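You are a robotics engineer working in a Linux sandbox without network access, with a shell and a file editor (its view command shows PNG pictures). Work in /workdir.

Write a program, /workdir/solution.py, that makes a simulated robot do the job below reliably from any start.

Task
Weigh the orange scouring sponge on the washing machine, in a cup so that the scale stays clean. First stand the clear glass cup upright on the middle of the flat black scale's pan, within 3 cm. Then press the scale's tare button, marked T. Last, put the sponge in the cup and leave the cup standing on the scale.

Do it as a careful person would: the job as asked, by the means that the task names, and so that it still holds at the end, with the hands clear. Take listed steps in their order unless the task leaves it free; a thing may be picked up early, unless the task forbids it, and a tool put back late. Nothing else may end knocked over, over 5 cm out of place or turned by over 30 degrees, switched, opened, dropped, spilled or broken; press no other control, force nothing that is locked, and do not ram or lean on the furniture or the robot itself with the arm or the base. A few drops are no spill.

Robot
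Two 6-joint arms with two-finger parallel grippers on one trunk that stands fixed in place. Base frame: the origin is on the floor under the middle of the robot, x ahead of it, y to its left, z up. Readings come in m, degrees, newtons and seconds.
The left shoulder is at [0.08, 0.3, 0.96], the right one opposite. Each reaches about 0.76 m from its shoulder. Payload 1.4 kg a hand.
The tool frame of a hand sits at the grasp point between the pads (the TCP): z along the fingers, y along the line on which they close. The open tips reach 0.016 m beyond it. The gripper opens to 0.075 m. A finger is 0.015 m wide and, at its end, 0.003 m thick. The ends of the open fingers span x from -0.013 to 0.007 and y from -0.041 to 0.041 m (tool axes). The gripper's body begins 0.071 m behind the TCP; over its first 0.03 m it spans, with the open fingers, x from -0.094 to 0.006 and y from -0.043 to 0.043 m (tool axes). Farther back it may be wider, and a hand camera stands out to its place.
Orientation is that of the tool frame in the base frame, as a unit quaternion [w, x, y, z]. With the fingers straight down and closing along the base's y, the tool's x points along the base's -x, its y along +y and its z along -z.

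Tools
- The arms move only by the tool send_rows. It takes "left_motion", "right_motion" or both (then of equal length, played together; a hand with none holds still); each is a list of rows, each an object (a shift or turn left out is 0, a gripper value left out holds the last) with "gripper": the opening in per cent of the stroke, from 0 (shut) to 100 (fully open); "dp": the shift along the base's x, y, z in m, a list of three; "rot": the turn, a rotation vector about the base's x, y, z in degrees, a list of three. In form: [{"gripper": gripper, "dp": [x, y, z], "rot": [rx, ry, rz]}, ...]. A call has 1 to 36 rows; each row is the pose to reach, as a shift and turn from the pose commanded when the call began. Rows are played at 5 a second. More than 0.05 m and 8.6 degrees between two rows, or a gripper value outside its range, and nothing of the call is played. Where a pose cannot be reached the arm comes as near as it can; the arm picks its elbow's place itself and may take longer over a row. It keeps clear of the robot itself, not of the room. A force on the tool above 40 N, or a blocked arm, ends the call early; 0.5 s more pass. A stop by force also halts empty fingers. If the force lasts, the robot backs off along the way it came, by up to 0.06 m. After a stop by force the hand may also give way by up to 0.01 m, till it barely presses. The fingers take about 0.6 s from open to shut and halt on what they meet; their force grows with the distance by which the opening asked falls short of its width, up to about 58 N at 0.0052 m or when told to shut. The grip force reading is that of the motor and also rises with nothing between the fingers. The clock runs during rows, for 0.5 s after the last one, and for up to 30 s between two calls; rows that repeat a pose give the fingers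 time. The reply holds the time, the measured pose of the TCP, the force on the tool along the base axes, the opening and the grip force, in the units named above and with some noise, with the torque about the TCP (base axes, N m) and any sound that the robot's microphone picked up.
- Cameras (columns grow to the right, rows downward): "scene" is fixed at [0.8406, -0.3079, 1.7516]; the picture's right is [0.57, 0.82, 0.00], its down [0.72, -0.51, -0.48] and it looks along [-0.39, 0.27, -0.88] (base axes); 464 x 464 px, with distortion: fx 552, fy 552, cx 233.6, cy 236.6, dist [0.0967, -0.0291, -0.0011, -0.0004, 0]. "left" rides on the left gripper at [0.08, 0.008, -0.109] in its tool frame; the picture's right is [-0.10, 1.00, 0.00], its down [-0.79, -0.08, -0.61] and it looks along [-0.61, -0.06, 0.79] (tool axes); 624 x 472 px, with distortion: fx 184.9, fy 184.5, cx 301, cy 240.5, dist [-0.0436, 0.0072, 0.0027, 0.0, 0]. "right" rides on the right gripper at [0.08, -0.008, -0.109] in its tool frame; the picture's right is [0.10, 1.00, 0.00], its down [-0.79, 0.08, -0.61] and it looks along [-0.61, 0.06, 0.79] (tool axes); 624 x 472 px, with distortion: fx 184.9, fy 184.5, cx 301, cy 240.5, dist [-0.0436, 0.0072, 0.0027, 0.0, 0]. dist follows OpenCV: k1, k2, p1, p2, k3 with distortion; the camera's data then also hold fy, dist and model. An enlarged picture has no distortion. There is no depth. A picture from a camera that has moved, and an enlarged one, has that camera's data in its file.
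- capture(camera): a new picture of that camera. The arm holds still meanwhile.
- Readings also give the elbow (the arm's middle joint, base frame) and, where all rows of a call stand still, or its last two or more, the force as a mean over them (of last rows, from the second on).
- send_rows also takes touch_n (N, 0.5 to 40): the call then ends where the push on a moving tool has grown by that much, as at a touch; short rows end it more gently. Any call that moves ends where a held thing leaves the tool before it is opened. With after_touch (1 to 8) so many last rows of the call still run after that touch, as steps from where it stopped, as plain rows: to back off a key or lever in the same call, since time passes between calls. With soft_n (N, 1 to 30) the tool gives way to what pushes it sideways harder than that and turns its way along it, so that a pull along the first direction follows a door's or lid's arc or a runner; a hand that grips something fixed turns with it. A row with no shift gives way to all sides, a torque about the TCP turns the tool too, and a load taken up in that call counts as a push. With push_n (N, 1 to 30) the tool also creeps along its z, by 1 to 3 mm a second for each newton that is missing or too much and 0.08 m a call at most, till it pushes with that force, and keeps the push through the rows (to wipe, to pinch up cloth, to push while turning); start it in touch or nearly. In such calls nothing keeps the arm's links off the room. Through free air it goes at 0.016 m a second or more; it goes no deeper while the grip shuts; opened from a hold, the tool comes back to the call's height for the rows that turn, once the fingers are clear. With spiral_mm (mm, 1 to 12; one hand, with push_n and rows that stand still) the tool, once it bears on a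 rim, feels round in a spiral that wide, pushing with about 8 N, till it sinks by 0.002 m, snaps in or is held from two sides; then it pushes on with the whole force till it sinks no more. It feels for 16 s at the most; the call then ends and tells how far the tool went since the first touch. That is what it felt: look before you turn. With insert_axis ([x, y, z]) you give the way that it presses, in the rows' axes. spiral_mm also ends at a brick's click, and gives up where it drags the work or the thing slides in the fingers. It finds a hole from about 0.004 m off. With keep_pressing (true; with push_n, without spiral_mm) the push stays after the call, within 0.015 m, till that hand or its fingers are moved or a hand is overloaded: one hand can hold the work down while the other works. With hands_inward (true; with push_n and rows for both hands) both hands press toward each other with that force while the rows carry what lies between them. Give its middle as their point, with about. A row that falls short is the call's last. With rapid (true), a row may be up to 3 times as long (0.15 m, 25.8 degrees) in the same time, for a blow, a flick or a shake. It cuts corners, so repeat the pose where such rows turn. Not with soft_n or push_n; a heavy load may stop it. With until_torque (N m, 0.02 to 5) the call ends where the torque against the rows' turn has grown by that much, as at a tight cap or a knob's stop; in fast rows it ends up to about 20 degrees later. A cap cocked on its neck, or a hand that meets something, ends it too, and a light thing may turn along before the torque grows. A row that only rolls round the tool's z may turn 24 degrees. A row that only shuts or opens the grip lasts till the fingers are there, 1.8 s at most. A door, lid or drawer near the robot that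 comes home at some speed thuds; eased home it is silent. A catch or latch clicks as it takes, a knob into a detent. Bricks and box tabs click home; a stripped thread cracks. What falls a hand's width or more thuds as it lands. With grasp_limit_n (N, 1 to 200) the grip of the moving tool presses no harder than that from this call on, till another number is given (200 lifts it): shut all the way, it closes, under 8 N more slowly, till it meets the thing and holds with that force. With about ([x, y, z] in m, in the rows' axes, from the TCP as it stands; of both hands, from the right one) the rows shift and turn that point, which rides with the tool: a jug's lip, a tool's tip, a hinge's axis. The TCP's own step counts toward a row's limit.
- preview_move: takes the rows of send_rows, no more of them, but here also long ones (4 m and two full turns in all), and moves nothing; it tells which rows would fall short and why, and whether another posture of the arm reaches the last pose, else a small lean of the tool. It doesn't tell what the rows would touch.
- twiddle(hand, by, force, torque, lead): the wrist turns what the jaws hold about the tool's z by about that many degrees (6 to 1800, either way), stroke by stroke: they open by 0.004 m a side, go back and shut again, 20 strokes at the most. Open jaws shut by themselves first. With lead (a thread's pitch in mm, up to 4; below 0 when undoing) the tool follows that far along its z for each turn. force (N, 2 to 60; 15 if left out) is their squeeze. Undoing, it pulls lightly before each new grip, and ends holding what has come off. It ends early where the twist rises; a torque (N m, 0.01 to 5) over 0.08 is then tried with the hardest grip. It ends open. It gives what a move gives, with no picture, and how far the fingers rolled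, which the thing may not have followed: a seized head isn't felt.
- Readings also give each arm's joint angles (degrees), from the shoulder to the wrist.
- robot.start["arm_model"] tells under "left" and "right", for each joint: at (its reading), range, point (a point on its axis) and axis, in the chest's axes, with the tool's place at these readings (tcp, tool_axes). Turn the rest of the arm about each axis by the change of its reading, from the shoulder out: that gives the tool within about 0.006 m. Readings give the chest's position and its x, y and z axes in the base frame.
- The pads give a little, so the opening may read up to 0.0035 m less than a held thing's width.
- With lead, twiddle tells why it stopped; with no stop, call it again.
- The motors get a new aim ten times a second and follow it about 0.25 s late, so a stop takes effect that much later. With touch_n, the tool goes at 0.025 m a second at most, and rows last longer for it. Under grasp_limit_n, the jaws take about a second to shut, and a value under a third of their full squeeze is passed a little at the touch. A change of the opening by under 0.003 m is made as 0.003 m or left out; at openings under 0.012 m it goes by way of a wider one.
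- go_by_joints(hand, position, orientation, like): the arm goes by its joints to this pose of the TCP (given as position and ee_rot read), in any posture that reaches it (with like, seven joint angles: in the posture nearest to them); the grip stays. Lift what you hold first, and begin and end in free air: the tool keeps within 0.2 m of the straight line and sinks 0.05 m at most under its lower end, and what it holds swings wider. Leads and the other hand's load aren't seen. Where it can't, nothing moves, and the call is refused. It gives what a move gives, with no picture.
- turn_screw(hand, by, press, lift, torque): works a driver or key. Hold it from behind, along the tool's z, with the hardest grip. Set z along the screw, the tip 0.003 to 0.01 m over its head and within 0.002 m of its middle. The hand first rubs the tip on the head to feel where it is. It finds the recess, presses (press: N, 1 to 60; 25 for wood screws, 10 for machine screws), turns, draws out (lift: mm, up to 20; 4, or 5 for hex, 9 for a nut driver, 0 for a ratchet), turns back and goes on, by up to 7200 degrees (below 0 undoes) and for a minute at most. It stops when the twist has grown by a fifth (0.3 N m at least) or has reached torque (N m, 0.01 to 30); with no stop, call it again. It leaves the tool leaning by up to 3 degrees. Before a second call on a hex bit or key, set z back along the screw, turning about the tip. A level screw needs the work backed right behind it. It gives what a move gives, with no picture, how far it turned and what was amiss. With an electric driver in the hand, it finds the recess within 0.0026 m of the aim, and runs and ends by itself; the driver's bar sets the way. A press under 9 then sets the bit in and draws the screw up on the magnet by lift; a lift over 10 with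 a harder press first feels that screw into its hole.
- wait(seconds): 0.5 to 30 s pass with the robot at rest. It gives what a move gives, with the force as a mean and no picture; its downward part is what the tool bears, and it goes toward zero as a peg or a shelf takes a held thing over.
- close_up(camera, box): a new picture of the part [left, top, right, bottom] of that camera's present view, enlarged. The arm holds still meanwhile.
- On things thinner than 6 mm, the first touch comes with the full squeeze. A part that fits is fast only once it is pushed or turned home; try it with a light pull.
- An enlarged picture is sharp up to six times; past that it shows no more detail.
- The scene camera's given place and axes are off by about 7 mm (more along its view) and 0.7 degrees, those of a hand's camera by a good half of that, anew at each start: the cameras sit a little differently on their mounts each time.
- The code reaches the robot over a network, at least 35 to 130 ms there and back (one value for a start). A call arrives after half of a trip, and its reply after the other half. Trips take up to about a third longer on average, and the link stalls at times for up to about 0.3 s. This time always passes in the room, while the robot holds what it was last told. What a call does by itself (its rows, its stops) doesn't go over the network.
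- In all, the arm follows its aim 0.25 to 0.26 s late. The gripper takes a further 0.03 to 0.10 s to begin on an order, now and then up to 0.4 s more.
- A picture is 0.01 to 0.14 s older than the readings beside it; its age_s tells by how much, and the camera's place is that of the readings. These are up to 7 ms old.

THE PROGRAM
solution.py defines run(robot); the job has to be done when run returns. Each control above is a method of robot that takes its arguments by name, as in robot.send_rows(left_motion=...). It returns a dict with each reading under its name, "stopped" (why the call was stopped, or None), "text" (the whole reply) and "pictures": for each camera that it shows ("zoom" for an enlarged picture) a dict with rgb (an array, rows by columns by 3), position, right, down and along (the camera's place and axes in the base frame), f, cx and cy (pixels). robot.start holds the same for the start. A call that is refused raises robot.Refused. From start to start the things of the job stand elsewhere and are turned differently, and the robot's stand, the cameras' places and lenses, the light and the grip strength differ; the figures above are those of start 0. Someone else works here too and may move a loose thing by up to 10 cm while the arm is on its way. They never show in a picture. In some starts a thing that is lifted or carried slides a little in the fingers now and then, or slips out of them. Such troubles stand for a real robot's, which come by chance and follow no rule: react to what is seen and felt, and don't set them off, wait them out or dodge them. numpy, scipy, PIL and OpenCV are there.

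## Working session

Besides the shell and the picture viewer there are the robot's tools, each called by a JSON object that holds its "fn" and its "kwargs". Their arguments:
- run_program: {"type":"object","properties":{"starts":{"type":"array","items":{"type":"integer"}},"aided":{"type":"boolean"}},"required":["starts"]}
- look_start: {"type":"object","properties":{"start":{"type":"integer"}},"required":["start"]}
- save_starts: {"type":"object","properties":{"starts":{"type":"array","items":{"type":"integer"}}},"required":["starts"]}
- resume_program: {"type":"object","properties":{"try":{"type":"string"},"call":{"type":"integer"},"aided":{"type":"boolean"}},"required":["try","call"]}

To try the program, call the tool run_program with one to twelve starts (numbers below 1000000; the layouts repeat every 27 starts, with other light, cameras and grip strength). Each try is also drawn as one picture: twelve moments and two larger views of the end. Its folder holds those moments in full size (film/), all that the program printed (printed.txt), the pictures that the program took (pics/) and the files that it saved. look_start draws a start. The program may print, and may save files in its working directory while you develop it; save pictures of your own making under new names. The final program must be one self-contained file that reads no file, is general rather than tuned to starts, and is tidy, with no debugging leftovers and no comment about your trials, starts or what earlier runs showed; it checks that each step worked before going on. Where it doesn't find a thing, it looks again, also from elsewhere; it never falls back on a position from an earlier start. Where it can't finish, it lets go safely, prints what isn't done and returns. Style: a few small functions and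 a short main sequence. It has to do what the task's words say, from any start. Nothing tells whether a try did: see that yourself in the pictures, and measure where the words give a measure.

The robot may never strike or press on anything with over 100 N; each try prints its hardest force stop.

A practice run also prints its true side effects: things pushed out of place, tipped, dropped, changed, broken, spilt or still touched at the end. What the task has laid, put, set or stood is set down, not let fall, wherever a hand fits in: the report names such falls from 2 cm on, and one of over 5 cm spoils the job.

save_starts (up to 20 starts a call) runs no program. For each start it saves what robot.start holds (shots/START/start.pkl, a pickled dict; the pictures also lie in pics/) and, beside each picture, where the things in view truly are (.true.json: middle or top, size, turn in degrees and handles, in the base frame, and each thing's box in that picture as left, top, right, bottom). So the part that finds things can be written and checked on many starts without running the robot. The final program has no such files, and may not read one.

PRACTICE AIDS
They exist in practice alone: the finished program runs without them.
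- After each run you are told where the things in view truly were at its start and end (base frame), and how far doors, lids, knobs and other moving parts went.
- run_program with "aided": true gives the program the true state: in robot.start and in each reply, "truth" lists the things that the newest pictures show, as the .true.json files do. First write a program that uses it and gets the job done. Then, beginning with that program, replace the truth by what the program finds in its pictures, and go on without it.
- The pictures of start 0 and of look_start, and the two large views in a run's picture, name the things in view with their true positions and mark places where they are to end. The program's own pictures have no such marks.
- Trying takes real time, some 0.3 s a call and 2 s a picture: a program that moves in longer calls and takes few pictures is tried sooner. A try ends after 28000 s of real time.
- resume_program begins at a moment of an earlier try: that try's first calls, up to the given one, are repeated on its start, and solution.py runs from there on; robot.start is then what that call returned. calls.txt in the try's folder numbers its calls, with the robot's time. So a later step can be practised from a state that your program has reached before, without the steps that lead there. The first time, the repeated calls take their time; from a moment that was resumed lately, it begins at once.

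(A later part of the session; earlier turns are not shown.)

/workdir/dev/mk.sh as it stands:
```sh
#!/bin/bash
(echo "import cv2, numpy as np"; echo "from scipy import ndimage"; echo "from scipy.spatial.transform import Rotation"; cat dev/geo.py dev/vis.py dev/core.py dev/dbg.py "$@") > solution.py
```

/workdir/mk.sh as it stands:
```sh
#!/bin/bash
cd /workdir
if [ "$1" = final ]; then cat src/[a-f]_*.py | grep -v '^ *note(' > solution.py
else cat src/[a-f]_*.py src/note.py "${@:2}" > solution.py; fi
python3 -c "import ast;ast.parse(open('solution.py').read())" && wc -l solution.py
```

{"fn": "run_program", "kwargs": {"starts": [200,201,202,203,204,205,206,207,208,209,210,211], "aided": false}}

```text
start 200: the program ran to its end; ended at 143 s after 93 calls; force stops 0; side effects: none; picture: runs/045_start200/film.png
truly, at the start (base frame, m): tumbler middle [0.513, 0.536, 0.896], turned -173.0 degrees; kitchen scale pan top [0.528, 0.32, 0.868], turned -90.0 degrees; kitchen scale tare button middle [0.424, 0.265, 0.869], slid to -0.0 (shut 0.0, open 0.002); scouring sponge middle [0.534, 0.173, 0.884]; tumbler top [0.513, 0.536, 0.862], turned -173.0 degrees; washing machine programme dial middle [0.349, 0.305, 0.768], turned to 0.0 degrees (shut 0.0, open 300.0); kitchen scale middle [0.51, 0.32, 0.859], turned -90.0 degrees; detergent drawer middle [0.407, 0.503, 0.767], slid to -0.0 (shut 0.0, open 0.13); soap basket middle [0.535, 0.172, 0.88], turned -78.0 degrees; washing machine start button middle [0.353, 0.055, 0.776], slid to -0.0 (shut 0.0, open 0.004); hand soap bottle middle [0.58, 0.072, 0.922], turned -90.0 degrees; hand soap pump middle [0.58, 0.054, 1.025], slid to -0.0 (shut 0.0, open 0.013); washing powder box middle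 [0.667, 0.078, 0.956], turned -90.0 degrees; washing machine door middle [0.346, 0.304, 0.455], turned to -0.0 degrees (shut 0.0, open 92.0)
truly, at the end (base frame, m): tumbler middle [0.528, 0.318, 0.914], turned 159.0 degrees; kitchen scale pan top [0.528, 0.32, 0.868], turned -90.0 degrees; kitchen scale tare button middle [0.424, 0.265, 0.869], slid to -0.0 (shut 0.0, open 0.002); scouring sponge middle [0.528, 0.316, 0.924]; tumbler top [0.528, 0.318, 0.88], turned 159.0 degrees; washing machine programme dial middle [0.349, 0.305, 0.768], turned to 0.0 degrees (shut 0.0, open 300.0); kitchen scale middle [0.51, 0.32, 0.859], turned -90.0 degrees; soap basket middle [0.535, 0.172, 0.88], turned -78.0 degrees; washing machine start button middle [0.353, 0.055, 0.776], slid to -0.0 (shut 0.0, open 0.004); detergent drawer middle [0.407, 0.503, 0.767], slid to -0.0 (shut 0.0, open 0.13); hand soap pump middle [0.58, 0.054, 1.025], slid to -0.0 (shut 0.0, open 0.013); hand soap bottle middle [0.58, 0.072, 0.922], turned -90.0 degrees
truly, parts that move: kitchen scale tare button slides from 0 (shut) to 2 (open) mm: -0 at the start, -0 to 2 on the way, -0 at the end; washing machine programme dial turns from 0 (shut) to 300 (open) degrees: 0 at the start, 0 to 0 on the way, 0 at the end; detergent drawer slides from 0 (shut) to 130 (open) mm: -0 at the start, -0 to -0 on the way, -0 at the end; washing machine start button slides from 0 (shut) to 4 (open) mm: -0 at the start, -0 to -0 on the way, -0 at the end; hand soap pump slides from 0 (shut) to 13 (open) mm: -0 at the start, -0 to -0 on the way, -0 at the end; washing machine door turns from 0 (shut) to 92 (open) degrees: -0 at the start, -0 to -0 on the way, -0 at the end
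Done: the sponge is in the glass on the tared scale.

start 201: the program ran to its end; ended at 150 s after 100 calls; force stops 0; side effects: none; picture: runs/045_start201/film.png
truly, at the start (base frame, m): tumbler middle [0.6, 0.469, 0.896], turned -13.0 degrees; kitchen scale pan top [0.528, 0.32, 0.868], turned -90.0 degrees; kitchen scale tare button middle [0.424, 0.265, 0.869], slid to -0.0 (shut 0.0, open 0.002); scouring sponge middle [0.534, 0.173, 0.884]; tumbler top [0.6, 0.469, 0.862], turned -13.0 degrees; washing machine programme dial middle [0.349, 0.305, 0.768], turned to 0.0 degrees (shut 0.0, open 300.0); kitchen scale middle [0.51, 0.32, 0.859], turned -90.0 degrees; detergent drawer middle [0.407, 0.503, 0.767], slid to -0.0 (shut 0.0, open 0.13); soap basket middle [0.535, 0.172, 0.88], turned -78.0 degrees; washing machine start button middle [0.353, 0.055, 0.776], slid to -0.0 (shut 0.0, open 0.004); hand soap bottle middle [0.58, 0.072, 0.922], turned -90.0 degrees; hand soap pump middle [0.58, 0.054, 1.025], slid to -0.0 (shut 0.0, open 0.013); washing powder box middle [0.667, 0.078, 0.956], turned -90.0 degrees; washing machine door middle [0.346, 0.304, 0.455], turned to -0.0 degrees (shut 0.0, open 92.0)
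truly, at the end (base frame, m): tumbler middle [0.53, 0.319, 0.914], turned -23.0 degrees; kitchen scale pan top [0.528, 0.32, 0.868], turned -90.0 degrees; kitchen scale tare button middle [0.424, 0.265, 0.869], slid to -0.0 (shut 0.0, open 0.002); scouring sponge middle [0.529, 0.317, 0.928]; tumbler top [0.53, 0.319, 0.88], turned -23.0 degrees; washing machine programme dial middle [0.349, 0.305, 0.768], turned to 0.0 degrees (shut 0.0, open 300.0); kitchen scale middle [0.51, 0.32, 0.859], turned -90.0 degrees; soap basket middle [0.535, 0.172, 0.88], turned -78.0 degrees; washing machine start button middle [0.353, 0.055, 0.776], slid to -0.0 (shut 0.0, open 0.004); detergent drawer middle [0.407, 0.503, 0.767], slid to -0.0 (shut 0.0, open 0.13); hand soap pump middle [0.58, 0.054, 1.025], slid to -0.0 (shut 0.0, open 0.013); hand soap bottle middle [0.58, 0.072, 0.922], turned -90.0 degrees
truly, parts that move: kitchen scale tare button slides from 0 (shut) to 2 (open) mm: -0 at the start, -0 to 2 on the way, -0 at the end; washing machine programme dial turns from 0 (shut) to 300 (open) degrees: 0 at the start, 0 to 0 on the way, 0 at the end; detergent drawer slides from 0 (shut) to 130 (open) mm: -0 at the start, -0 to -0 on the way, -0 at the end; washing machine start button slides from 0 (shut) to 4 (open) mm: -0 at the start, -0 to -0 on the way, -0 at the end; hand soap pump slides from 0 (shut) to 13 (open) mm: -0 at the start, -0 to -0 on the way, -0 at the end; washing machine door turns from 0 (shut) to 92 (open) degrees: -0 at the start, -0 to -0 on the way, -0 at the end
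Done: the sponge is in the glass on the tared scale.

start 202: the program ran to its end; ended at 164 s after 112 calls; force stops 0; side effects: none; picture: runs/045_start202/film.png
truly, at the start (base frame, m): tumbler middle [0.499, 0.45, 0.896], turned -105.0 degrees; kitchen scale pan top [0.528, 0.27, 0.868], turned -90.0 degrees; kitchen scale tare button middle [0.424, 0.215, 0.869], slid to -0.0 (shut 0.0, open 0.002); scouring sponge middle [0.534, 0.123, 0.884]; kitchen scale middle [0.51, 0.27, 0.859], turned -90.0 degrees; washing machine programme dial middle [0.349, 0.255, 0.768], turned to 0.0 degrees (shut 0.0, open 300.0); detergent drawer middle [0.407, 0.453, 0.767], slid to -0.0 (shut 0.0, open 0.13); soap basket middle [0.535, 0.122, 0.88], turned -78.0 degrees; washing machine start button middle [0.353, 0.005, 0.776], slid to -0.0 (shut 0.0, open 0.004); hand soap bottle middle [0.58, 0.022, 0.922], turned -90.0 degrees; hand soap pump middle [0.58, 0.004, 1.025], slid to -0.0 (shut 0.0, open 0.013); washing powder box middle [0.667, 0.028, 0.956], turned -90.0 degrees; washing machine door middle [0.346, 0.254, 0.455], turned to -0.0 degrees (shut 0.0, open 92.0)
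truly, at the end (base frame, m): tumbler middle [0.529, 0.267, 0.914], turned -115.0 degrees; kitchen scale pan top [0.528, 0.27, 0.868], turned -90.0 degrees; kitchen scale tare button middle [0.424, 0.215, 0.869], slid to -0.0 (shut 0.0, open 0.002); scouring sponge middle [0.529, 0.266, 0.924]; tumbler top [0.529, 0.267, 0.88], turned -115.0 degrees; washing machine programme dial middle [0.349, 0.255, 0.768], turned to 0.0 degrees (shut 0.0, open 300.0); kitchen scale middle [0.51, 0.27, 0.859], turned -90.0 degrees; detergent drawer middle [0.407, 0.453, 0.767], slid to -0.0 (shut 0.0, open 0.13); soap basket middle [0.535, 0.122, 0.88], turned -78.0 degrees; washing machine start button middle [0.353, 0.005, 0.776], slid to -0.0 (shut 0.0, open 0.004); hand soap bottle middle [0.58, 0.022, 0.922], turned -90.0 degrees; hand soap pump middle [0.58, 0.004, 1.025], slid to -0.0 (shut 0.0, open 0.013)
truly, parts that move: kitchen scale tare button slides from 0 (shut) to 2 (open) mm: -0 at the start, -0 to 2 on the way, -0 at the end; washing machine programme dial turns from 0 (shut) to 300 (open) degrees: 0 at the start, 0 to 0 on the way, 0 at the end; detergent drawer slides from 0 (shut) to 130 (open) mm: -0 at the start, -0 to -0 on the way, -0 at the end; washing machine start button slides from 0 (shut) to 4 (open) mm: -0 at the start, -0 to -0 on the way, -0 at the end; hand soap pump slides from 0 (shut) to 13 (open) mm: -0 at the start, -0 to -0 on the way, -0 at the end; washing machine door turns from 0 (shut) to 92 (open) degrees: -0 at the start, -0 to -0 on the way, -0 at the end
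Done: the sponge is in the glass on the tared scale.

start 203: the program ran to its end; ended at 157 s after 95 calls; force stops 0; side effects: none; picture: runs/045_start203/film.png
truly, at the start (base frame, m): tumbler middle [0.623, 0.391, 0.896], turned -64.0 degrees; kitchen scale pan top [0.678, 0.17, 0.868], turned -90.0 degrees; kitchen scale tare button middle [0.574, 0.115, 0.869], slid to -0.0 (shut 0.0, open 0.002); scouring sponge middle [0.684, 0.023, 0.884]; tumbler top [0.623, 0.391, 0.862], turned -64.0 degrees; detergent drawer middle [0.557, 0.353, 0.767], slid to -0.0 (shut 0.0, open 0.13); washing machine programme dial middle [0.499, 0.155, 0.768], turned to 0.0 degrees (shut 0.0, open 300.0); washing machine start button middle [0.503, -0.095, 0.776], slid to -0.0 (shut 0.0, open 0.004); kitchen scale middle [0.66, 0.17, 0.859], turned -90.0 degrees; soap basket middle [0.685, 0.022, 0.88], turned -78.0 degrees; hand soap bottle middle [0.73, -0.078, 0.922], turned -90.0 degrees; hand soap pump middle [0.73, -0.096, 1.025], slid to -0.0 (shut 0.0, open 0.013)
truly, at the end (base frame, m): tumbler middle [0.692, 0.164, 0.914], turned -94.0 degrees; kitchen scale pan top [0.678, 0.17, 0.868], turned -90.0 degrees; kitchen scale tare button middle [0.574, 0.115, 0.869], slid to -0.0 (shut 0.0, open 0.002); scouring sponge middle [0.692, 0.163, 0.92]; tumbler top [0.692, 0.164, 0.88], turned -94.0 degrees; washing machine programme dial middle [0.499, 0.155, 0.768], turned to 0.0 degrees (shut 0.0, open 300.0); detergent drawer middle [0.557, 0.353, 0.767], slid to -0.0 (shut 0.0, open 0.13); washing machine start button middle [0.503, -0.095, 0.776], slid to -0.0 (shut 0.0, open 0.004); kitchen scale middle [0.66, 0.17, 0.859],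 turned -90.0 degrees
truly, parts that move: kitchen scale tare button slides from 0 (shut) to 2 (open) mm: -0 at the start, -0 to 1.8 on the way, -0 at the end; detergent drawer slides from 0 (shut) to 130 (open) mm: -0 at the start, -0 to -0 on the way, -0 at the end; washing machine programme dial turns from 0 (shut) to 300 (open) degrees: 0 at the start, 0 to 0 on the way, 0 at the end; washing machine start button slides from 0 (shut) to 4 (open) mm: -0 at the start, -0 to -0 on the way, -0 at the end; hand soap pump slides from 0 (shut) to 13 (open) mm: -0 at the start, -0 to -0 on the way, -0 at the end; washing machine door turns from 0 (shut) to 92 (open) degrees: -0 at the start, -0 to -0 on the way, -0 at the end
Done: the sponge is in the glass on the tared scale.

start 204: the program ran to its end; ended at 160 s after 101 calls; force stops 0; side effects: none; picture: runs/045_start204/film.png
truly, at the start (base frame, m): tumbler middle [0.515, 0.544, 0.896], turned 149.0 degrees; kitchen scale pan top [0.578, 0.32, 0.868], turned -90.0 degrees; kitchen scale tare button middle [0.474, 0.265, 0.869], slid to -0.0 (shut 0.0, open 0.002); scouring sponge middle [0.584, 0.173, 0.884]; tumbler top [0.515, 0.544, 0.862], turned 149.0 degrees; washing machine programme dial middle [0.399, 0.305, 0.768], turned to 0.0 degrees (shut 0.0, open 300.0); kitchen scale middle [0.56, 0.32, 0.859], turned -90.0 degrees; soap basket middle [0.585, 0.172, 0.88], turned -78.0 degrees; detergent drawer middle [0.457, 0.503, 0.767], slid to -0.0 (shut 0.0, open 0.13); washing machine start button middle [0.403, 0.055, 0.776], slid to -0.0 (shut 0.0, open 0.004); hand soap bottle middle [0.63, 0.072, 0.922], turned -90.0 degrees; hand soap pump middle [0.63, 0.054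, 1.025], slid to -0.0 (shut 0.0, open 0.013); washing powder box middle [0.717, 0.078, 0.956], turned -90.0 degrees; washing machine door middle [0.396, 0.304, 0.455], turned to -0.0 degrees (shut 0.0, open 92.0)
truly, at the end (base frame, m): tumbler middle [0.581, 0.315, 0.914], turned 129.0 degrees; kitchen scale pan top [0.578, 0.32, 0.868], turned -90.0 degrees; kitchen scale tare button middle [0.474, 0.265, 0.869], slid to -0.0 (shut 0.0, open 0.002); scouring sponge middle [0.581, 0.314, 0.926]; tumbler top [0.581, 0.315, 0.88], turned 129.0 degrees; washing machine programme dial middle [0.399, 0.305, 0.768], turned to 0.0 degrees (shut 0.0, open 300.0); kitchen scale middle [0.56, 0.32, 0.859], turned -90.0 degrees; washing machine start button middle [0.403, 0.055, 0.776], slid to -0.0 (shut 0.0, open 0.004); soap basket middle [0.586, 0.172, 0.88], turned -78.0 degrees; detergent drawer middle [0.457, 0.503, 0.767], slid to -0.0 (shut 0.0, open 0.13); hand soap pump middle [0.63, 0.054, 1.025], slid to -0.0 (shut 0.0, open 0.013); hand soap bottle middle [0.63, 0.072, 0.922], turned -90.0 degrees
truly, parts that move: kitchen scale tare button slides from 0 (shut) to 2 (open) mm: -0 at the start, -0 to 2 on the way, -0 at the end; washing machine programme dial turns from 0 (shut) to 300 (open) degrees: 0 at the start, 0 to 0 on the way, 0 at the end; detergent drawer slides from 0 (shut) to 130 (open) mm: -0 at the start, -0 to -0 on the way, -0 at the end; washing machine start button slides from 0 (shut) to 4 (open) mm: -0 at the start, -0 to -0 on the way, -0 at the end; hand soap pump slides from 0 (shut) to 13 (open) mm: -0 at the start, -0 to -0 on the way, -0 at the end; washing machine door turns from 0 (shut) to 92 (open) degrees: -0 at the start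, -0 to -0 on the way, -0 at the end
Done: the sponge is in the glass on the tared scale.

start 205: the program ran to its end; ended at 143 s after 94 calls; force stops 0; side effects: none; picture: runs/045_start205/film.png
truly, at the start (base frame, m): tumbler middle [0.591, 0.476, 0.896], turned -40.0 degrees; kitchen scale pan top [0.528, 0.32, 0.868], turned -90.0 degrees; kitchen scale tare button middle [0.424, 0.265, 0.869], slid to -0.0 (shut 0.0, open 0.002); scouring sponge middle [0.534, 0.173, 0.884]; tumbler top [0.591, 0.476, 0.862], turned -40.0 degrees; kitchen scale middle [0.51, 0.32, 0.859], turned -90.0 degrees; washing machine programme dial middle [0.349, 0.305, 0.768], turned to 0.0 degrees (shut 0.0, open 300.0); soap basket middle [0.535, 0.172, 0.88], turned -78.0 degrees; detergent drawer middle [0.407, 0.503, 0.767], slid to -0.0 (shut 0.0, open 0.13); washing machine start button middle [0.353, 0.055, 0.776], slid to -0.0 (shut 0.0, open 0.004); hand soap bottle middle [0.58, 0.072, 0.922], turned -90.0 degrees; hand soap pump middle [0.58, 0.054, 1.025], slid to -0.0 (shut 0.0, open 0.013); washing powder box middle [0.667, 0.078, 0.956], turned -90.0 degrees; washing machine door middle [0.346, 0.304, 0.455], turned to -0.0 degrees (shut 0.0, open 92.0); rag box middle [0.815, 0.165, 0.951], turned -90.0 degrees
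truly, at the end (base frame, m): tumbler middle [0.529, 0.321, 0.914], turned -52.0 degrees; kitchen scale pan top [0.528, 0.32, 0.868], turned -90.0 degrees; kitchen scale tare button middle [0.424, 0.265, 0.869], slid to -0.0 (shut 0.0, open 0.002); scouring sponge middle [0.528, 0.319, 0.926]; tumbler top [0.529, 0.321, 0.88], turned -52.0 degrees; washing machine programme dial middle [0.349, 0.305, 0.768], turned to 0.0 degrees (shut 0.0, open 300.0); kitchen scale middle [0.51, 0.32, 0.859], turned -90.0 degrees; soap basket middle [0.535, 0.172, 0.88], turned -78.0 degrees; detergent drawer middle [0.407, 0.503, 0.767], slid to -0.0 (shut 0.0, open 0.13); washing machine start button middle [0.353, 0.055, 0.776], slid to -0.0 (shut 0.0, open 0.004); hand soap pump middle [0.58, 0.054, 1.025], slid to -0.0 (shut 0.0, open 0.013); hand soap bottle middle [0.58, 0.072, 0.922], turned -90.0 degrees
truly, parts that move: kitchen scale tare button slides from 0 (shut) to 2 (open) mm: -0 at the start, -0 to 2 on the way, -0 at the end; washing machine programme dial turns from 0 (shut) to 300 (open) degrees: 0 at the start, 0 to 0 on the way, 0 at the end; detergent drawer slides from 0 (shut) to 130 (open) mm: -0 at the start, -0 to -0 on the way, -0 at the end; washing machine start button slides from 0 (shut) to 4 (open) mm: -0 at the start, -0 to -0 on the way, -0 at the end; hand soap pump slides from 0 (shut) to 13 (open) mm: -0 at the start, -0 to -0 on the way, -0 at the end; washing machine door turns from 0 (shut) to 92 (open) degrees: -0 at the start, -0 to -0 on the way, -0 at the end
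Done: the sponge is in the glass on the tared scale.

start 206: the program ran to its end; ended at 222 s after 145 calls; force stops 0; side effects: none; picture: runs/045_start206/film.png
truly, at the start (base frame, m): tumbler middle [0.759, 0.02, 0.896], turned -12.0 degrees; kitchen scale pan top [0.6, -0.147, 0.868], turned -135.0 degrees; kitchen scale tare button middle [0.487, -0.112, 0.869], slid to -0.0 (shut 0.0, open 0.002); scouring sponge middle [0.5, -0.255, 0.884]; tumbler top [0.759, 0.02, 0.862], turned -12.0 degrees; hand soap bottle middle [0.461, -0.359, 0.922], turned -135.0 degrees; soap basket middle [0.5, -0.257, 0.88], turned -123.0 degrees; hand soap pump middle [0.448, -0.372, 1.025], slid to -0.0 (shut 0.0, open 0.013); washing powder box middle [0.527, -0.416, 0.956], turned -135.0 degrees; kitchen scale middle [0.587, -0.134, 0.859], turned -135.0 degrees; washing machine programme dial middle [0.463, -0.031, 0.768], turned to 0.0 degrees (shut 0.0, open 300.0); rag box middle [0.693, -0.46, 0.951], turned -135.0 degrees; detergent drawer middle [0.644, 0.068, 0.767], slid to -0.0 (shut 0.0, open 0.13)
truly, at the end (base frame, m): tumbler middle [0.603, -0.148, 0.914], turned -40.0 degrees; kitchen scale pan top [0.599, -0.147, 0.868], turned -135.0 degrees; kitchen scale tare button middle [0.487, -0.113, 0.869], slid to -0.0 (shut 0.0, open 0.002); scouring sponge middle [0.603, -0.148, 0.925]; tumbler top [0.603, -0.148, 0.88], turned -40.0 degrees; hand soap pump middle [0.448, -0.372, 1.025], slid to -0.0 (shut 0.0, open 0.013); hand soap bottle middle [0.461, -0.359, 0.922], turned -135.0 degrees; washing machine start button middle [0.288, -0.211, 0.776], slid to -0.0 (shut 0.0, open 0.004); soap basket middle [0.5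, -0.257, 0.88], turned -123.0 degrees; washing powder box middle [0.527, -0.416, 0.956], turned -135.0 degrees; kitchen scale middle [0.587, -0.135, 0.859], turned -135.0 degrees; washing machine programme dial middle [0.463, -0.031, 0.768], turned to 0.0 degrees (shut 0.0, open 300.0)
truly, parts that move: kitchen scale tare button slides from 0 (shut) to 2 (open) mm: -0 at the start, -0 to 1.5 on the way, -0 at the end; hand soap pump slides from 0 (shut) to 13 (open) mm: -0 at the start, -0 to -0 on the way, -0 at the end; washing machine programme dial turns from 0 (shut) to 300 (open) degrees: 0 at the start, 0 to 0 on the way, 0 at the end; detergent drawer slides from 0 (shut) to 130 (open) mm: -0 at the start, -0 to -0 on the way, -0 at the end; washing machine door turns from 0 (shut) to 92 (open) degrees: -0 at the start, -0 to -0 on the way, -0 at the end; washing machine start button slides from 0 (shut) to 4 (open) mm: -0 at the start, -0 to -0 on the way, -0 at the end
Done: the sponge is in the glass on the tared scale.

start 207: the program ran to its end; ended at 219 s after 144 calls; force stops 0; side effects: none; picture: runs/045_start207/film.png
truly, at the start (base frame, m): tumbler middle [0.793, -0.047, 0.896], turned -177.0 degrees; kitchen scale pan top [0.6, -0.147, 0.868], turned -135.0 degrees; kitchen scale tare button middle [0.487, -0.112, 0.869], slid to -0.0 (shut 0.0, open 0.002); scouring sponge middle [0.5, -0.255, 0.884]; tumbler top [0.793, -0.047, 0.862], turned -177.0 degrees; washing machine start button middle [0.288, -0.211, 0.776], slid to -0.0 (shut 0.0, open 0.004); hand soap bottle middle [0.461, -0.359, 0.922], turned -135.0 degrees; soap basket middle [0.5, -0.257, 0.88], turned -123.0 degrees; hand soap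 pump middle [0.448, -0.372, 1.025], slid to -0.0 (shut 0.0, open 0.013); washing powder box middle [0.527, -0.416, 0.956], turned -135.0 degrees; kitchen scale middle [0.587, -0.134, 0.859], turned -135.0 degrees; washing machine programme dial middle [0.463, -0.031, 0.768], turned to 0.0 degrees (shut 0.0, open 300.0); rag box middle [0.693, -0.46, 0.951], turned -135.0 degrees; detergent drawer middle [0.644, 0.068, 0.767], slid to -0.0 (shut 0.0, open 0.13)
truly, at the end (base frame, m): tumbler middle [0.602, -0.146, 0.914], turned 180.0 degrees; kitchen scale pan top [0.599, -0.147, 0.868], turned -135.0 degrees; kitchen scale tare button middle [0.487, -0.112, 0.869], slid to -0.0 (shut 0.0, open 0.002); scouring sponge middle [0.602, -0.146, 0.92]; tumbler top [0.602, -0.146, 0.88], turned 180.0 degrees; hand soap pump middle [0.448, -0.372, 1.025], slid to -0.0 (shut 0.0, open 0.013); hand soap bottle middle [0.461, -0.359, 0.922], turned -135.0 degrees; washing machine start button middle [0.288, -0.211, 0.776], slid to -0.0 (shut 0.0, open 0.004); soap basket middle [0.5, -0.257, 0.88], turned -123.0 degrees; washing powder box middle [0.527, -0.416, 0.956], turned -135.0 degrees; kitchen scale middle [0.587, -0.135, 0.859], turned -135.0 degrees; washing machine programme dial middle [0.463, -0.031, 0.768], turned to 0.0 degrees (shut 0.0, open 300.0)
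truly, parts that move: kitchen scale tare button slides from 0 (shut) to 2 (open) mm: -0 at the start, -0 to 2 on the way, -0 at the end; washing machine start button slides from 0 (shut) to 4 (open) mm: -0 at the start, -0 to -0 on the way, -0 at the end; hand soap pump slides from 0 (shut) to 13 (open) mm: -0 at the start, -0 to -0 on the way, -0 at the end; washing machine programme dial turns from 0 (shut) to 300 (open) degrees: 0 at the start, 0 to 0 on the way, 0 at the end; detergent drawer slides from 0 (shut) to 130 (open) mm: -0 at the start, -0 to -0 on the way, -0 at the end; washing machine door turns from 0 (shut) to 92 (open) degrees: -0 at the start, -0 to -0 on the way, -0 at the end
Done: the sponge is in the glass on the tared scale.

start 208: the program ran to its end; ended at 160 s after 104 calls; force stops 0; side effects: none; picture: runs/045_start208/film.png
truly, at the start (base frame, m): tumbler middle [0.684, 0.404, 0.896], turned -1.0 degrees; kitchen scale pan top [0.628, 0.22, 0.868], turned -90.0 degrees; kitchen scale tare button middle [0.524, 0.165, 0.869], slid to -0.0 (shut 0.0, open 0.002); scouring sponge middle [0.634, 0.073, 0.884]; tumbler top [0.684, 0.404, 0.862], turned -1.0 degrees; washing machine programme dial middle [0.449, 0.205, 0.768], turned to 0.0 degrees (shut 0.0, open 300.0); detergent drawer middle [0.507, 0.403, 0.767], slid to -0.0 (shut 0.0, open 0.13); kitchen scale middle [0.61, 0.22, 0.859], turned -90.0 degrees; washing machine start button middle [0.453, -0.045, 0.776], slid to -0.0 (shut 0.0, open 0.004); soap basket middle [0.635, 0.072, 0.88], turned -78.0 degrees; hand soap bottle middle [0.68, -0.028, 0.922], turned -90.0 degrees; hand soap pump middle [0.68, -0.046, 1.025], slid to -0.0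 (shut 0.0, open 0.013); washing machine door middle [0.446, 0.204, 0.455], turned to -0.0 degrees (shut 0.0, open 92.0)
truly, at the end (base frame, m): tumbler middle [0.634, 0.214, 0.914], turned -39.0 degrees; kitchen scale pan top [0.627, 0.217, 0.868], turned -91.0 degrees; kitchen scale tare button middle [0.522, 0.164, 0.869], slid to -0.0 (shut 0.0, open 0.002); scouring sponge middle [0.634, 0.213, 0.921]; tumbler top [0.634, 0.214, 0.88], turned -39.0 degrees; washing machine programme dial middle [0.449, 0.205, 0.768], turned to 0.0 degrees (shut 0.0, open 300.0); detergent drawer middle [0.507, 0.403, 0.767], slid to -0.0 (shut 0.0, open 0.13); kitchen scale middle [0.609, 0.218, 0.859], turned -91.0 degrees; washing machine start button middle [0.453, -0.045, 0.776], slid to -0.0 (shut 0.0, open 0.004)
truly, parts that move: kitchen scale tare button slides from 0 (shut) to 2 (open) mm: -0 at the start, -0 to 1.8 on the way, -0 at the end; washing machine programme dial turns from 0 (shut) to 300 (open) degrees: 0 at the start, 0 to 0 on the way, 0 at the end; detergent drawer slides from 0 (shut) to 130 (open) mm: -0 at the start, -0 to -0 on the way, -0 at the end; washing machine start button slides from 0 (shut) to 4 (open) mm: -0 at the start, -0 to -0 on the way, -0 at the end; hand soap pump slides from 0 (shut) to 13 (open) mm: -0 at the start, -0 to -0 on the way, -0 at the end; washing machine door turns from 0 (shut) to 92 (open) degrees: -0 at the start, -0 to -0 on the way, -0 at the end
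Done: the sponge is in the glass on the tared scale.

start 209: the program ran to its end; ended at 150 s after 92 calls; force stops 0; side effects: none; picture: runs/045_start209/film.png
truly, at the start (base frame, m): tumbler middle [0.687, 0.018, 0.896], turned 176.0 degrees; kitchen scale pan top [0.6, -0.147, 0.868], turned -135.0 degrees; kitchen scale tare button middle [0.487, -0.112, 0.869], slid to -0.0 (shut 0.0, open 0.002); scouring sponge middle [0.5, -0.255, 0.884]; tumbler top [0.687, 0.018, 0.862], turned 176.0 degrees; washing machine start button middle [0.288, -0.211, 0.776], slid to -0.0 (shut 0.0, open 0.004); hand soap bottle middle [0.461, -0.359, 0.922], turned -135.0 degrees; soap basket middle [0.5, -0.257, 0.88], turned -123.0 degrees; hand soap pump middle [0.448, -0.372, 1.025], slid to -0.0 (shut 0.0, open 0.013); washing powder box middle [0.527, -0.416, 0.956], turned -135.0 degrees; kitchen scale middle [0.587, -0.134, 0.859], turned -135.0 degrees; washing machine programme dial middle [0.463, -0.031, 0.768], turned to 0.0 degrees (shut 0.0, open 300.0); rag box middle [0.693, -0.46, 0.951], turned -135.0 degrees; detergent drawer middle [0.644, 0.068, 0.767], slid to -0.0 (shut 0.0, open 0.13)
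truly, at the end (base frame, m): tumbler middle [0.604, -0.141, 0.914], turned 146.0 degrees; kitchen scale pan top [0.599, -0.147, 0.868], turned -135.0 degrees; kitchen scale tare button middle [0.487, -0.113, 0.869], slid to -0.0 (shut 0.0, open 0.002); scouring sponge middle [0.603, -0.142, 0.921]; tumbler top [0.604, -0.141, 0.88], turned 146.0 degrees; hand soap pump middle [0.448, -0.372, 1.025], slid to -0.0 (shut 0.0, open 0.013); hand soap bottle middle [0.461, -0.359, 0.922], turned -135.0 degrees; washing machine start button middle [0.288, -0.211, 0.776], slid to -0.0 (shut 0.0, open 0.004); soap basket middle [0.5, -0.257, 0.88], turned -123.0 degrees; washing powder box middle [0.527, -0.416, 0.956], turned -135.0 degrees; kitchen scale middle [0.587, -0.135, 0.859], turned -135.0 degrees; washing machine programme dial middle [0.463, -0.031, 0.768], turned to 0.0 degrees (shut 0.0, open 300.0)
truly, parts that move: kitchen scale tare button slides from 0 (shut) to 2 (open) mm: -0 at the start, -0 to 2 on the way, -0 at the end; washing machine start button slides from 0 (shut) to 4 (open) mm: -0 at the start, -0 to -0 on the way, -0 at the end; hand soap pump slides from 0 (shut) to 13 (open) mm: -0 at the start, -0 to -0 on the way, -0 at the end; washing machine programme dial turns from 0 (shut) to 300 (open) degrees: 0 at the start, 0 to 0 on the way, 0 at the end; detergent drawer slides from 0 (shut) to 130 (open) mm: -0 at the start, -0 to -0 on the way, -0 at the end; washing machine door turns from 0 (shut) to 92 (open) degrees: -0 at the start, -0 to -0 on the way, -0 at the end
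Done: the sponge is in the glass on the tared scale.

start 210: the program ran to its end; ended at 254 s after 166 calls; force stops 0; side effects: none; picture: runs/045_start210/film.png
truly, at the start (base frame, m): tumbler middle [0.725, 0.088, 0.896], turned 62.0 degrees; kitchen scale pan top [0.635, -0.112, 0.868], turned -135.0 degrees; kitchen scale tare button middle [0.523, -0.077, 0.869], slid to -0.0 (shut 0.0, open 0.002); scouring sponge middle [0.535, -0.22, 0.884]; tumbler top [0.725, 0.088, 0.862], turned 62.0 degrees; washing machine start button middle [0.324, -0.175, 0.776], slid to -0.0 (shut 0.0, open 0.004); hand soap bottle middle [0.496, -0.324, 0.922], turned -135.0 degrees; hand soap pump middle [0.484, -0.337, 1.025], slid to -0.0 (shut 0.0, open 0.013); soap basket middle [0.535, -0.221, 0.88], turned -123.0 degrees; washing powder box middle [0.562, -0.381, 0.956], turned -135.0 degrees; washing machine programme dial middle [0.498, 0.004, 0.768], turned to 0.0 degrees (shut 0.0, open 300.0); detergent drawer middle [0.679, 0.103, 0.767], slid to -0.0 (shut 0.0, open 0.13); kitchen scale middle [0.622, -0.099, 0.859], turned -135.0 degrees; rag box middle [0.728, -0.424, 0.951], turned -135.0 degrees
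truly, at the end (base frame, m): tumbler middle [0.64, -0.111, 0.914], turned 39.0 degrees; kitchen scale pan top [0.635, -0.112, 0.868], turned -135.0 degrees; kitchen scale tare button middle [0.523, -0.077, 0.869], slid to -0.0 (shut 0.0, open 0.002); scouring sponge middle [0.64, -0.111, 0.92]; tumbler top [0.64, -0.111, 0.88], turned 39.0 degrees; hand soap pump middle [0.484, -0.337, 1.025], slid to -0.0 (shut 0.0, open 0.013); hand soap bottle middle [0.496, -0.324, 0.922], turned -135.0 degrees; washing machine start button middle [0.324, -0.175, 0.776], slid to -0.0 (shut 0.0, open 0.004); washing powder box middle [0.562, -0.381, 0.956], turned -135.0 degrees; soap basket middle [0.535, -0.221, 0.88], turned -123.0 degrees; kitchen scale middle [0.622, -0.099, 0.859], turned -135.0 degrees
truly, parts that move: kitchen scale tare button slides from 0 (shut) to 2 (open) mm: -0 at the start, -0 to 2 on the way, -0 at the end; washing machine start button slides from 0 (shut) to 4 (open) mm: -0 at the start, -0 to -0 on the way, -0 at the end; hand soap pump slides from 0 (shut) to 13 (open) mm: -0 at the start, -0 to -0 on the way, -0 at the end; washing machine programme dial turns from 0 (shut) to 300 (open) degrees: 0 at the start, 0 to 0 on the way, 0 at the end; detergent drawer slides from 0 (shut) to 130 (open) mm: -0 at the start, -0 to -0 on the way, -0 at the end; washing machine door turns from 0 (shut) to 92 (open) degrees: -0 at the start, -0 to -0 on the way, -0 at the end
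Done: the sponge is in the glass on the tared scale.

start 211: the program ran to its end; ended at 153 s after 136 calls; force stops 0; side effects: tumbler tipped; picture: runs/045_start211/film.png
truly, at the start (base frame, m): tumbler middle [0.692, 0.019, 0.896], turned 143.0 degrees; kitchen scale pan top [0.6, -0.147, 0.868], turned -135.0 degrees; kitchen scale tare button middle [0.487, -0.112, 0.869], slid to -0.0 (shut 0.0, open 0.002); scouring sponge middle [0.5, -0.255, 0.884]; tumbler top [0.692, 0.019, 0.862], turned 143.0 degrees; washing machine start button middle [0.288, -0.211, 0.776], slid to -0.0 (shut 0.0, open 0.004); hand soap bottle middle [0.461, -0.359, 0.922], turned -135.0 degrees; soap basket middle [0.5, -0.257, 0.88], turned -123.0 degrees; hand soap pump middle [0.448, -0.372, 1.025], slid to -0.0 (shut 0.0, open 0.013); washing powder box middle [0.527, -0.416, 0.956], turned -135.0 degrees; kitchen scale middle [0.587, -0.134, 0.859], turned -135.0 degrees; washing machine programme dial middle [0.463, -0.031, 0.768], turned to 0.0 degrees (shut 0.0, open 300.0); rag box middle [0.693, -0.46, 0.951], turned -135.0 degrees; detergent drawer middle [0.644, 0.068, 0.767], slid to -0.0 (shut 0.0, open 0.13)
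truly, at the end (base frame, m): tumbler middle [0.709, 0.005, 0.888], turned 134.0 degrees; kitchen scale pan top [0.599, -0.148, 0.868], turned -135.0 degrees; kitchen scale tare button middle [0.486, -0.114, 0.869], slid to -0.0 (shut 0.0, open 0.002); scouring sponge middle [0.5, -0.255, 0.884]; tumbler top [0.685, -0.019, 0.886], turned 134.0 degrees; hand soap pump middle [0.448, -0.372, 1.025], slid to -0.0 (shut 0.0, open 0.013); hand soap bottle middle [0.461, -0.359, 0.922], turned -135.0 degrees; washing machine start button middle [0.288, -0.211, 0.776], slid to -0.0 (shut 0.0, open 0.004); soap basket middle [0.5, -0.257, 0.88], turned -123.0 degrees; washing powder box middle [0.527, -0.416, 0.956], turned -135.0 degrees; kitchen scale middle [0.586, -0.136, 0.859], turned -135.0 degrees; washing machine programme dial middle [0.463, -0.031, 0.768], turned to 0.0 degrees (shut 0.0, open 300.0)
truly, parts that move: kitchen scale tare button slides from 0 (shut) to 2 (open) mm: -0 at the start, -0 to -0 on the way, -0 at the end; washing machine start button slides from 0 (shut) to 4 (open) mm: -0 at the start, -0 to -0 on the way, -0 at the end; hand soap pump slides from 0 (shut) to 13 (open) mm: -0 at the start, -0 to -0 on the way, -0 at the end; washing machine programme dial turns from 0 (shut) to 300 (open) degrees: 0 at the start, 0 to 0 on the way, 0 at the end; detergent drawer slides from 0 (shut) to 130 (open) mm: -0 at the start, -0 to -0 on the way, -0 at the end
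Not done: stand the glass on the scale, press tare, put the sponge in the glass (the glass is not to be seen standing upright).
```

View /workdir/runs/045_start211/film.png

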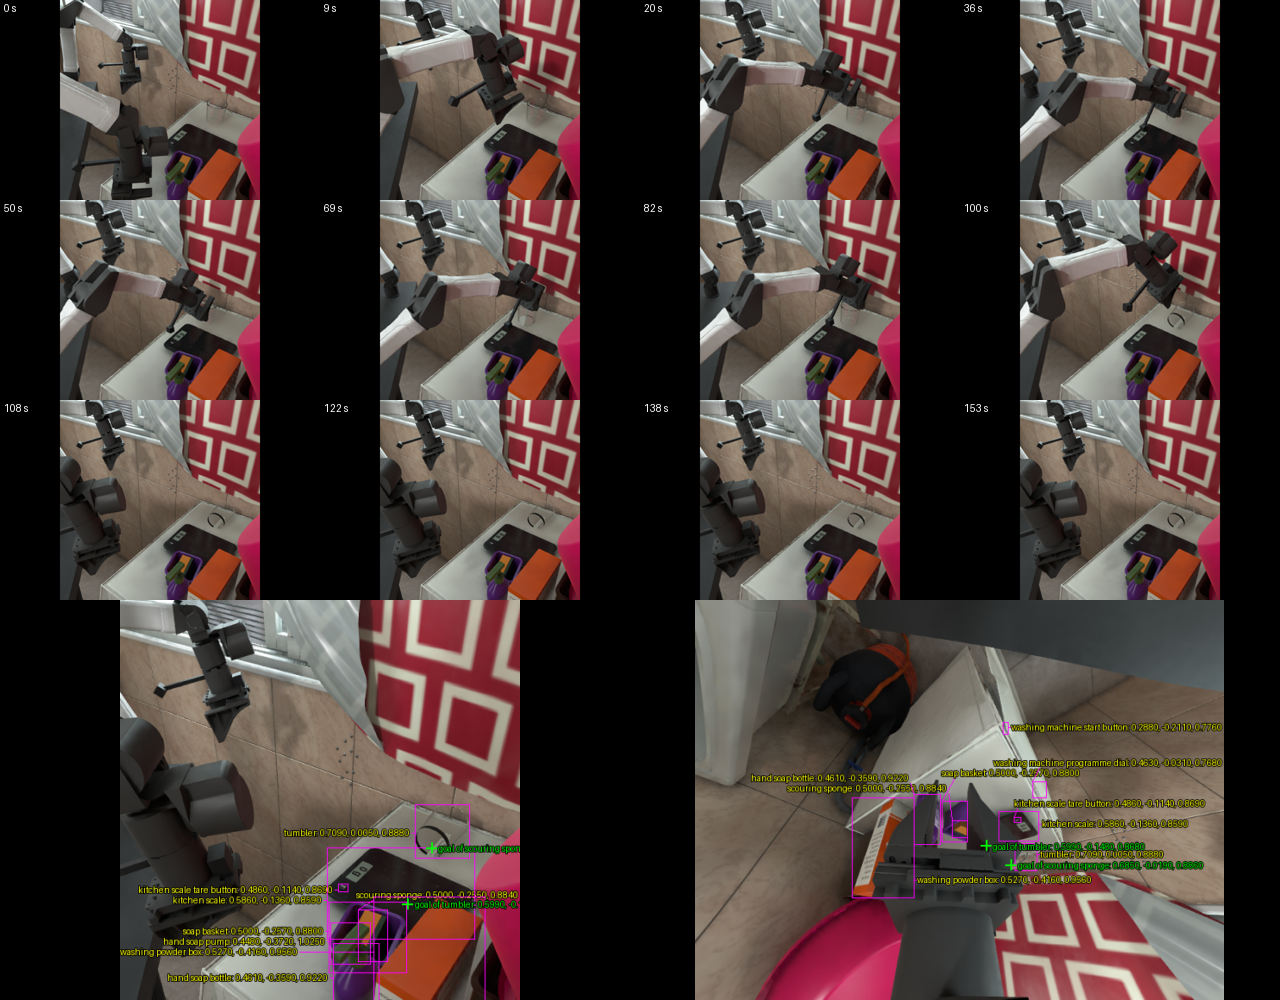

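```bash
cd /workdir; cut -c1-170 runs/045_start211/calls.txt | head -120; ls runs/045_start211/pics | wc -l
```

```text
1 2.4 s send_rows
2 4.8 s send_rows
3 4.8 s capture
4 4.9 s capture
5 9.1 s send_rows
6 9.2 s close_up
7 9.3 s capture
8 9.4 s capture
9 9.5 s close_up
10 11.5 s close_up
11 14.3 s send_rows
12 14.4 s capture
13 14.5 s close_up
14 16.0 s send_rows
15 18.6 s send_rows
16 19.9 s send_rows
17 21.3 s send_rows
18 21.4 s close_up
19 22.2 s close_up
20 24.6 s send_rows
21 26.0 s send_rows
22 27.4 s send_rows
23 28.8 s send_rows
24 28.9 s close_up
25 29.3 s close_up
26 31.1 s send_rows
27 31.2 s close_up
28 31.5 s close_up
29 33.1 s send_rows
30 34.5 s send_rows
31 34.5 s close_up
32 34.8 s close_up
33 36.4 s send_rows
34 38.6 s send_rows
35 40.2 s send_rows
36 43.8 s send_rows
37 44.9 s send_rows
38 46.9 s send_rows
39 48.5 s send_rows
40 49.7 s send_rows
41 51.1 s send_rows
42 52.9 s send_rows
43 54.9 s send_rows
44 54.9 s capture
45 55.1 s close_up
46 59.7 s send_rows
47 62.6 s send_rows
48 62.7 s close_up
49 63.5 s close_up
50 66.6 s send_rows
51 69.2 s send_rows
52 71.8 s send_rows
53 73.2 s send_rows
54 75.4 s send_rows
55 77.6 s send_rows
56 77.8 s capture
57 77.9 s close_up
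58 79.3 s send_rows
59 81.5 s send_rows
60 82.9 s send_rows
61 83.0 s close_up
62 83.8 s close_up
63 86.5 s send_rows
64 88.9 s send_rows
65 90.9 s send_rows
66 94.0 s send_rows
67 94.1 s capture
68 94.2 s close_up
69 96.0 s send_rows
70 98.0 s send_rows
71 100.4 s send_rows
72 100.5 s capture
73 100.6 s close_up
74 100.9 s close_up
75 101.3 s close_up
76 101.6 s close_up
77 102.0 s close_up
78 102.3 s close_up
79 102.7 s close_up
80 103.0 s close_up
81 107.9 s send_rows
82 108.0 s capture
83 108.1 s close_up
84 110.1 s close_up
85 110.4 s close_up
86 110.7 s close_up
87 111.0 s close_up
88 111.3 s close_up
89 111.6 s close_up
90 115.2 s send_rows
91 115.3 s capture
92 115.4 s close_up
93 116.9 s close_up
94 117.3 s close_up
95 117.6 s close_up
96 117.9 s close_up
97 118.3 s close_up
98 118.7 s close_up
99 122.3 s send_rows
100 122.4 s capture
101 122.5 s close_up
102 124.5 s close_up
103 124.8 s close_up
104 125.1 s close_up
105 125.4 s close_up
106 125.7 s close_up
107 126.0 s close_up
108 130.2 s send_rows
109 130.3 s capture
110 130.4 s close_up
111 132.0 s close_up
112 132.3 s close_up
113 132.7 s close_up
114 133.0 s close_up
115 133.3 s close_up
116 133.7 s close_up
117 137.9 s send_rows
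118 138.0 s capture
119 138.1 s close_up
120 140.1 s close_up
174
```

```bash
cd /workdir && cp solution.py final_045.py && bash mk.sh dbg; ls runs/045_start211/pics | head -80 | tr '\n' ' '; ls runs/045_start211/film
```

```text
1006 solution.py
000_left.json 000_left.png 000_right.json 000_right.png 000_scene.json 000_scene.png 003_scene.json 003_scene.png 004_scene.json 004_scene.png 006_zoom.json 006_zoom.png 007_right.json 007_right.png 008_scene.json 008_scene.png 009_zoom.json 009_zoom.png 010_zoom.json 010_zoom.png 012_right.json 012_right.png 013_zoom.json 013_zoom.png 020_zoom.json 020_zoom.png 021_zoom.json 021_zoom.png 027_zoom.json 027_zoom.png 028_zoom.json 028_zoom.png 031_zoom.json 031_zoom.png 032_zoom.json 032_zoom.png 035_zoom.json 035_zoom.png 036_zoom.json 036_zoom.png 052_right.json 052_right.png 053_zoom.json 053_zoom.png 057_zoom.json 057_zoom.png 058_zoom.json 058_zoom.png 067_right.json 067_right.png 068_zoom.json 068_zoom.png 073_zoom.json 073_zoom.png 074_zoom.json 074_zoom.png 081_right.json 081_right.png 082_zoom.json 082_zoom.png 087_right.json 087_right.png 088_zoom.json 088_zoom.png 089_zoom.json 089_zoom.png 090_zoom.json 090_zoom.png 091_zoom.json 091_zoom.png 092_zoom.json 092_zoom.png 093_zoom.json 093_zoom.png 094_zoom.json 094_zoom.png 095_zoom.json 095_zoom.png 098_scene.json 098_scene.png 00_0s.png
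01_9s.png
02_20s.png
03_36s.png
04_50s.png
05_69s.png
06_82s.png
07_100s.png
08_108s.png
09_122s.png
10_138s.png
11_153s.png
```

{"fn": "run_program", "kwargs": {"starts": [211], "aided": true}}

```text
start 211: the program ran to its end; ended at 188 s after 129 calls; force stops 0; side effects: none; picture: runs/046_start211/film.png
truly, at the start (base frame, m): tumbler middle [0.692, 0.019, 0.896], turned 143.0 degrees; kitchen scale pan top [0.6, -0.147, 0.868], turned -135.0 degrees; kitchen scale tare button middle [0.487, -0.112, 0.869], slid to -0.0 (shut 0.0, open 0.002); scouring sponge middle [0.5, -0.255, 0.884]; tumbler top [0.692, 0.019, 0.862], turned 143.0 degrees; washing machine start button middle [0.288, -0.211, 0.776], slid to -0.0 (shut 0.0, open 0.004); hand soap bottle middle [0.461, -0.359, 0.922], turned -135.0 degrees; soap basket middle [0.5, -0.257, 0.88], turned -123.0 degrees; hand soap pump middle [0.448, -0.372, 1.025], slid to -0.0 (shut 0.0, open 0.013); washing powder box middle [0.527, -0.416, 0.956], turned -135.0 degrees; kitchen scale middle [0.587, -0.134, 0.859], turned -135.0 degrees; washing machine programme dial middle [0.463, -0.031, 0.768], turned to 0.0 degrees (shut 0.0, open 300.0); rag box middle [0.693, -0.46, 0.951], turned -135.0 degrees; detergent drawer middle [0.644, 0.068, 0.767], slid to -0.0 (shut 0.0, open 0.13)
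truly, at the end (base frame, m): tumbler middle [0.603, -0.143, 0.914], turned 120.0 degrees; kitchen scale pan top [0.599, -0.147, 0.868], turned -135.0 degrees; kitchen scale tare button middle [0.487, -0.113, 0.869], slid to -0.0 (shut 0.0, open 0.002); scouring sponge middle [0.603, -0.142, 0.923]; tumbler top [0.603, -0.143, 0.88], turned 120.0 degrees; hand soap pump middle [0.448, -0.372, 1.025], slid to -0.0 (shut 0.0, open 0.013); hand soap bottle middle [0.461, -0.359, 0.922], turned -135.0 degrees; washing machine start button middle [0.288, -0.211, 0.776], slid to -0.0 (shut 0.0, open 0.004); soap basket middle [0.5, -0.257, 0.88], turned -123.0 degrees; washing powder box middle [0.527, -0.416, 0.956], turned -135.0 degrees; kitchen scale middle [0.587, -0.135, 0.859], turned -135.0 degrees; washing machine programme dial middle [0.463, -0.031, 0.768], turned to 0.0 degrees (shut 0.0, open 300.0)
truly, parts that move: kitchen scale tare button slides from 0 (shut) to 2 (open) mm: -0 at the start, -0 to 2 on the way, -0 at the end; washing machine start button slides from 0 (shut) to 4 (open) mm: -0 at the start, -0 to -0 on the way, -0 at the end; hand soap pump slides from 0 (shut) to 13 (open) mm: -0 at the start, -0 to -0 on the way, -0 at the end; washing machine programme dial turns from 0 (shut) to 300 (open) degrees: 0 at the start, 0 to 0 on the way, 0 at the end; detergent drawer slides from 0 (shut) to 130 (open) mm: -0 at the start, -0 to -0 on the way, -0 at the end; washing machine door turns from 0 (shut) to 92 (open) degrees: -0 at the start, -0 to -0 on the way, -0 at the end
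Done: the sponge is in the glass on the tared scale.
```

```bash
cd /workdir && python3 - <<'E'
import cv2,numpy as np
d='runs/045_start211/pics/'
ims=[]
for n in '052_right 053_zoom 057_zoom 058_zoom 067_right 068_zoom 073_zoom 074_zoom 081_right 082_zoom 087_right 088_zoom'.split():
    im=cv2.resize(cv2.imread(d+n+'.png'),(416,315)); cv2.putText(im,n,(5,20),0,.6,(0,255,255),2); ims.append(im)
cv2.imwrite('dev/m.png',np.vstack([np.hstack(ims[i:i+4]) for i in (0,4,8)]))
E
cat runs/046_start211/notes.txt | cut -c1-150 | head -40
```

```text
scale S 0.43 0.6 at 594,-114,868
mount H 0.98 -1.32 2.68 10.69
locate H 0.8 162.0 -0.02 -22.66 -2.04 -3.58 0.12 4.48
cups S 0.4 0.35 0.28
cup S 0.59 152.0 at 703,35,857 err 11,16,7 tilt 0
locate H 0.93 84.0 -2.72 4.37 1.86 0.19 -0.06 -0.17
cup H 0.6 152.0 at 698,36,855 err 6,17,5 tilt 0
cup H 0.48 152.0 at 701,41,853 err 9,22,3 tilt 0
cup H 0.51 152.0 at 701,41,853 err 9,22,3 tilt 0
cup H 0.42 152.0 at 696,34,857 err 4,15,7 tilt 0
cup H 0.46 152.0 at 696,34,856 err 4,15,6 tilt 0
cup H 0.55 152.0 at 698,36,855 err 6,17,5 tilt 0
cup H 0.54 152.0 at 698,36,856 err 6,17,6 tilt 0
cup H 0.55 152.0 at 698,36,856 err 6,17,6 tilt 0
cup H 0.55 152.0 at 697,36,856 err 5,17,6 tilt 0
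drag H 59.95 74.5 922.13 698.23 0.21 off 0,0,0 w 74 g 7.3 F [-2. -0. -0.] L 4
drag2 H off -65,-6,67 w 74 g 6.3 F [-3. -2. -0.] L 4
drag H 55.2 72.0 911.01 644.62 0.21 off 0,0,0 w 72 g 0.0 F [-0. -0. -1.] L 4
locate H 0.92 85.0 -1.54 -4.62 -0.59 0.13 0.04 -0.03
cup H 0.63 152.0 at 654,40,855 err 6,17,5 tilt 0
cup H 0.61 152.0 at 656,46,853 err 8,23,3 tilt 0
cup H 0.6 152.0 at 656,46,853 err 8,23,3 tilt 0
rim H 57.0 off 3,2,4 w 7 g 45.9 F [2. 0. 0.] L 32
lift H off 0,-3,-1 w 7 g 44.7 F [ 5.  2. -1.] L 250
carry H off 0,-1,-2 w 7 g 44.9 F [ 1. -1. -2.] L 270
locate H 0.81 108.0 -0.26 -1.23 3.82 -0.07 -0.21 0.31
cup H 0.41 152.0 at 613,-132,874 err 6,16,1 tilt 4
down H off 2,0,4 w 7 g 44.2 F [7. 1. 1.] L 270
down H off 3,1,2 w 7 g 44.4 F [4. 1. 2.] L 0
locate H 0.78 142.0 -0.92 -4.45 -1.97 -0.25 0.07 -0.06
cup H 0.63 152.0 at 609,-124,869 err 6,19,1 tilt 0
locate H 0.72 162.0 -1.07 -3.07 0.63 0.14 0.16 -0.01
   ! 107.6 None click w 0
press H 30.0 off -1,-1,-2 w 0 g 0.0 F [-6. -2.  2.] L 12
locate H 0.8 142.0 1.39 1.68 -1.06 -0.1 -0.11 -0.17
cup H 0.64 152.0 at 608,-124,871 err 5,19,3 tilt 0
fill H 0.0 0.0 | sp -129,-81,-76 top -46 cup 603,-143,914 0
sponge S 0.8 0.72 at 502,-240,917 err 2,15,1
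sponge H 1.91 0.99 at 512,-236,909 err 12,19,-7
sponge H 1.84 1.0 at 507,-234,911 err 7,21,-5
```

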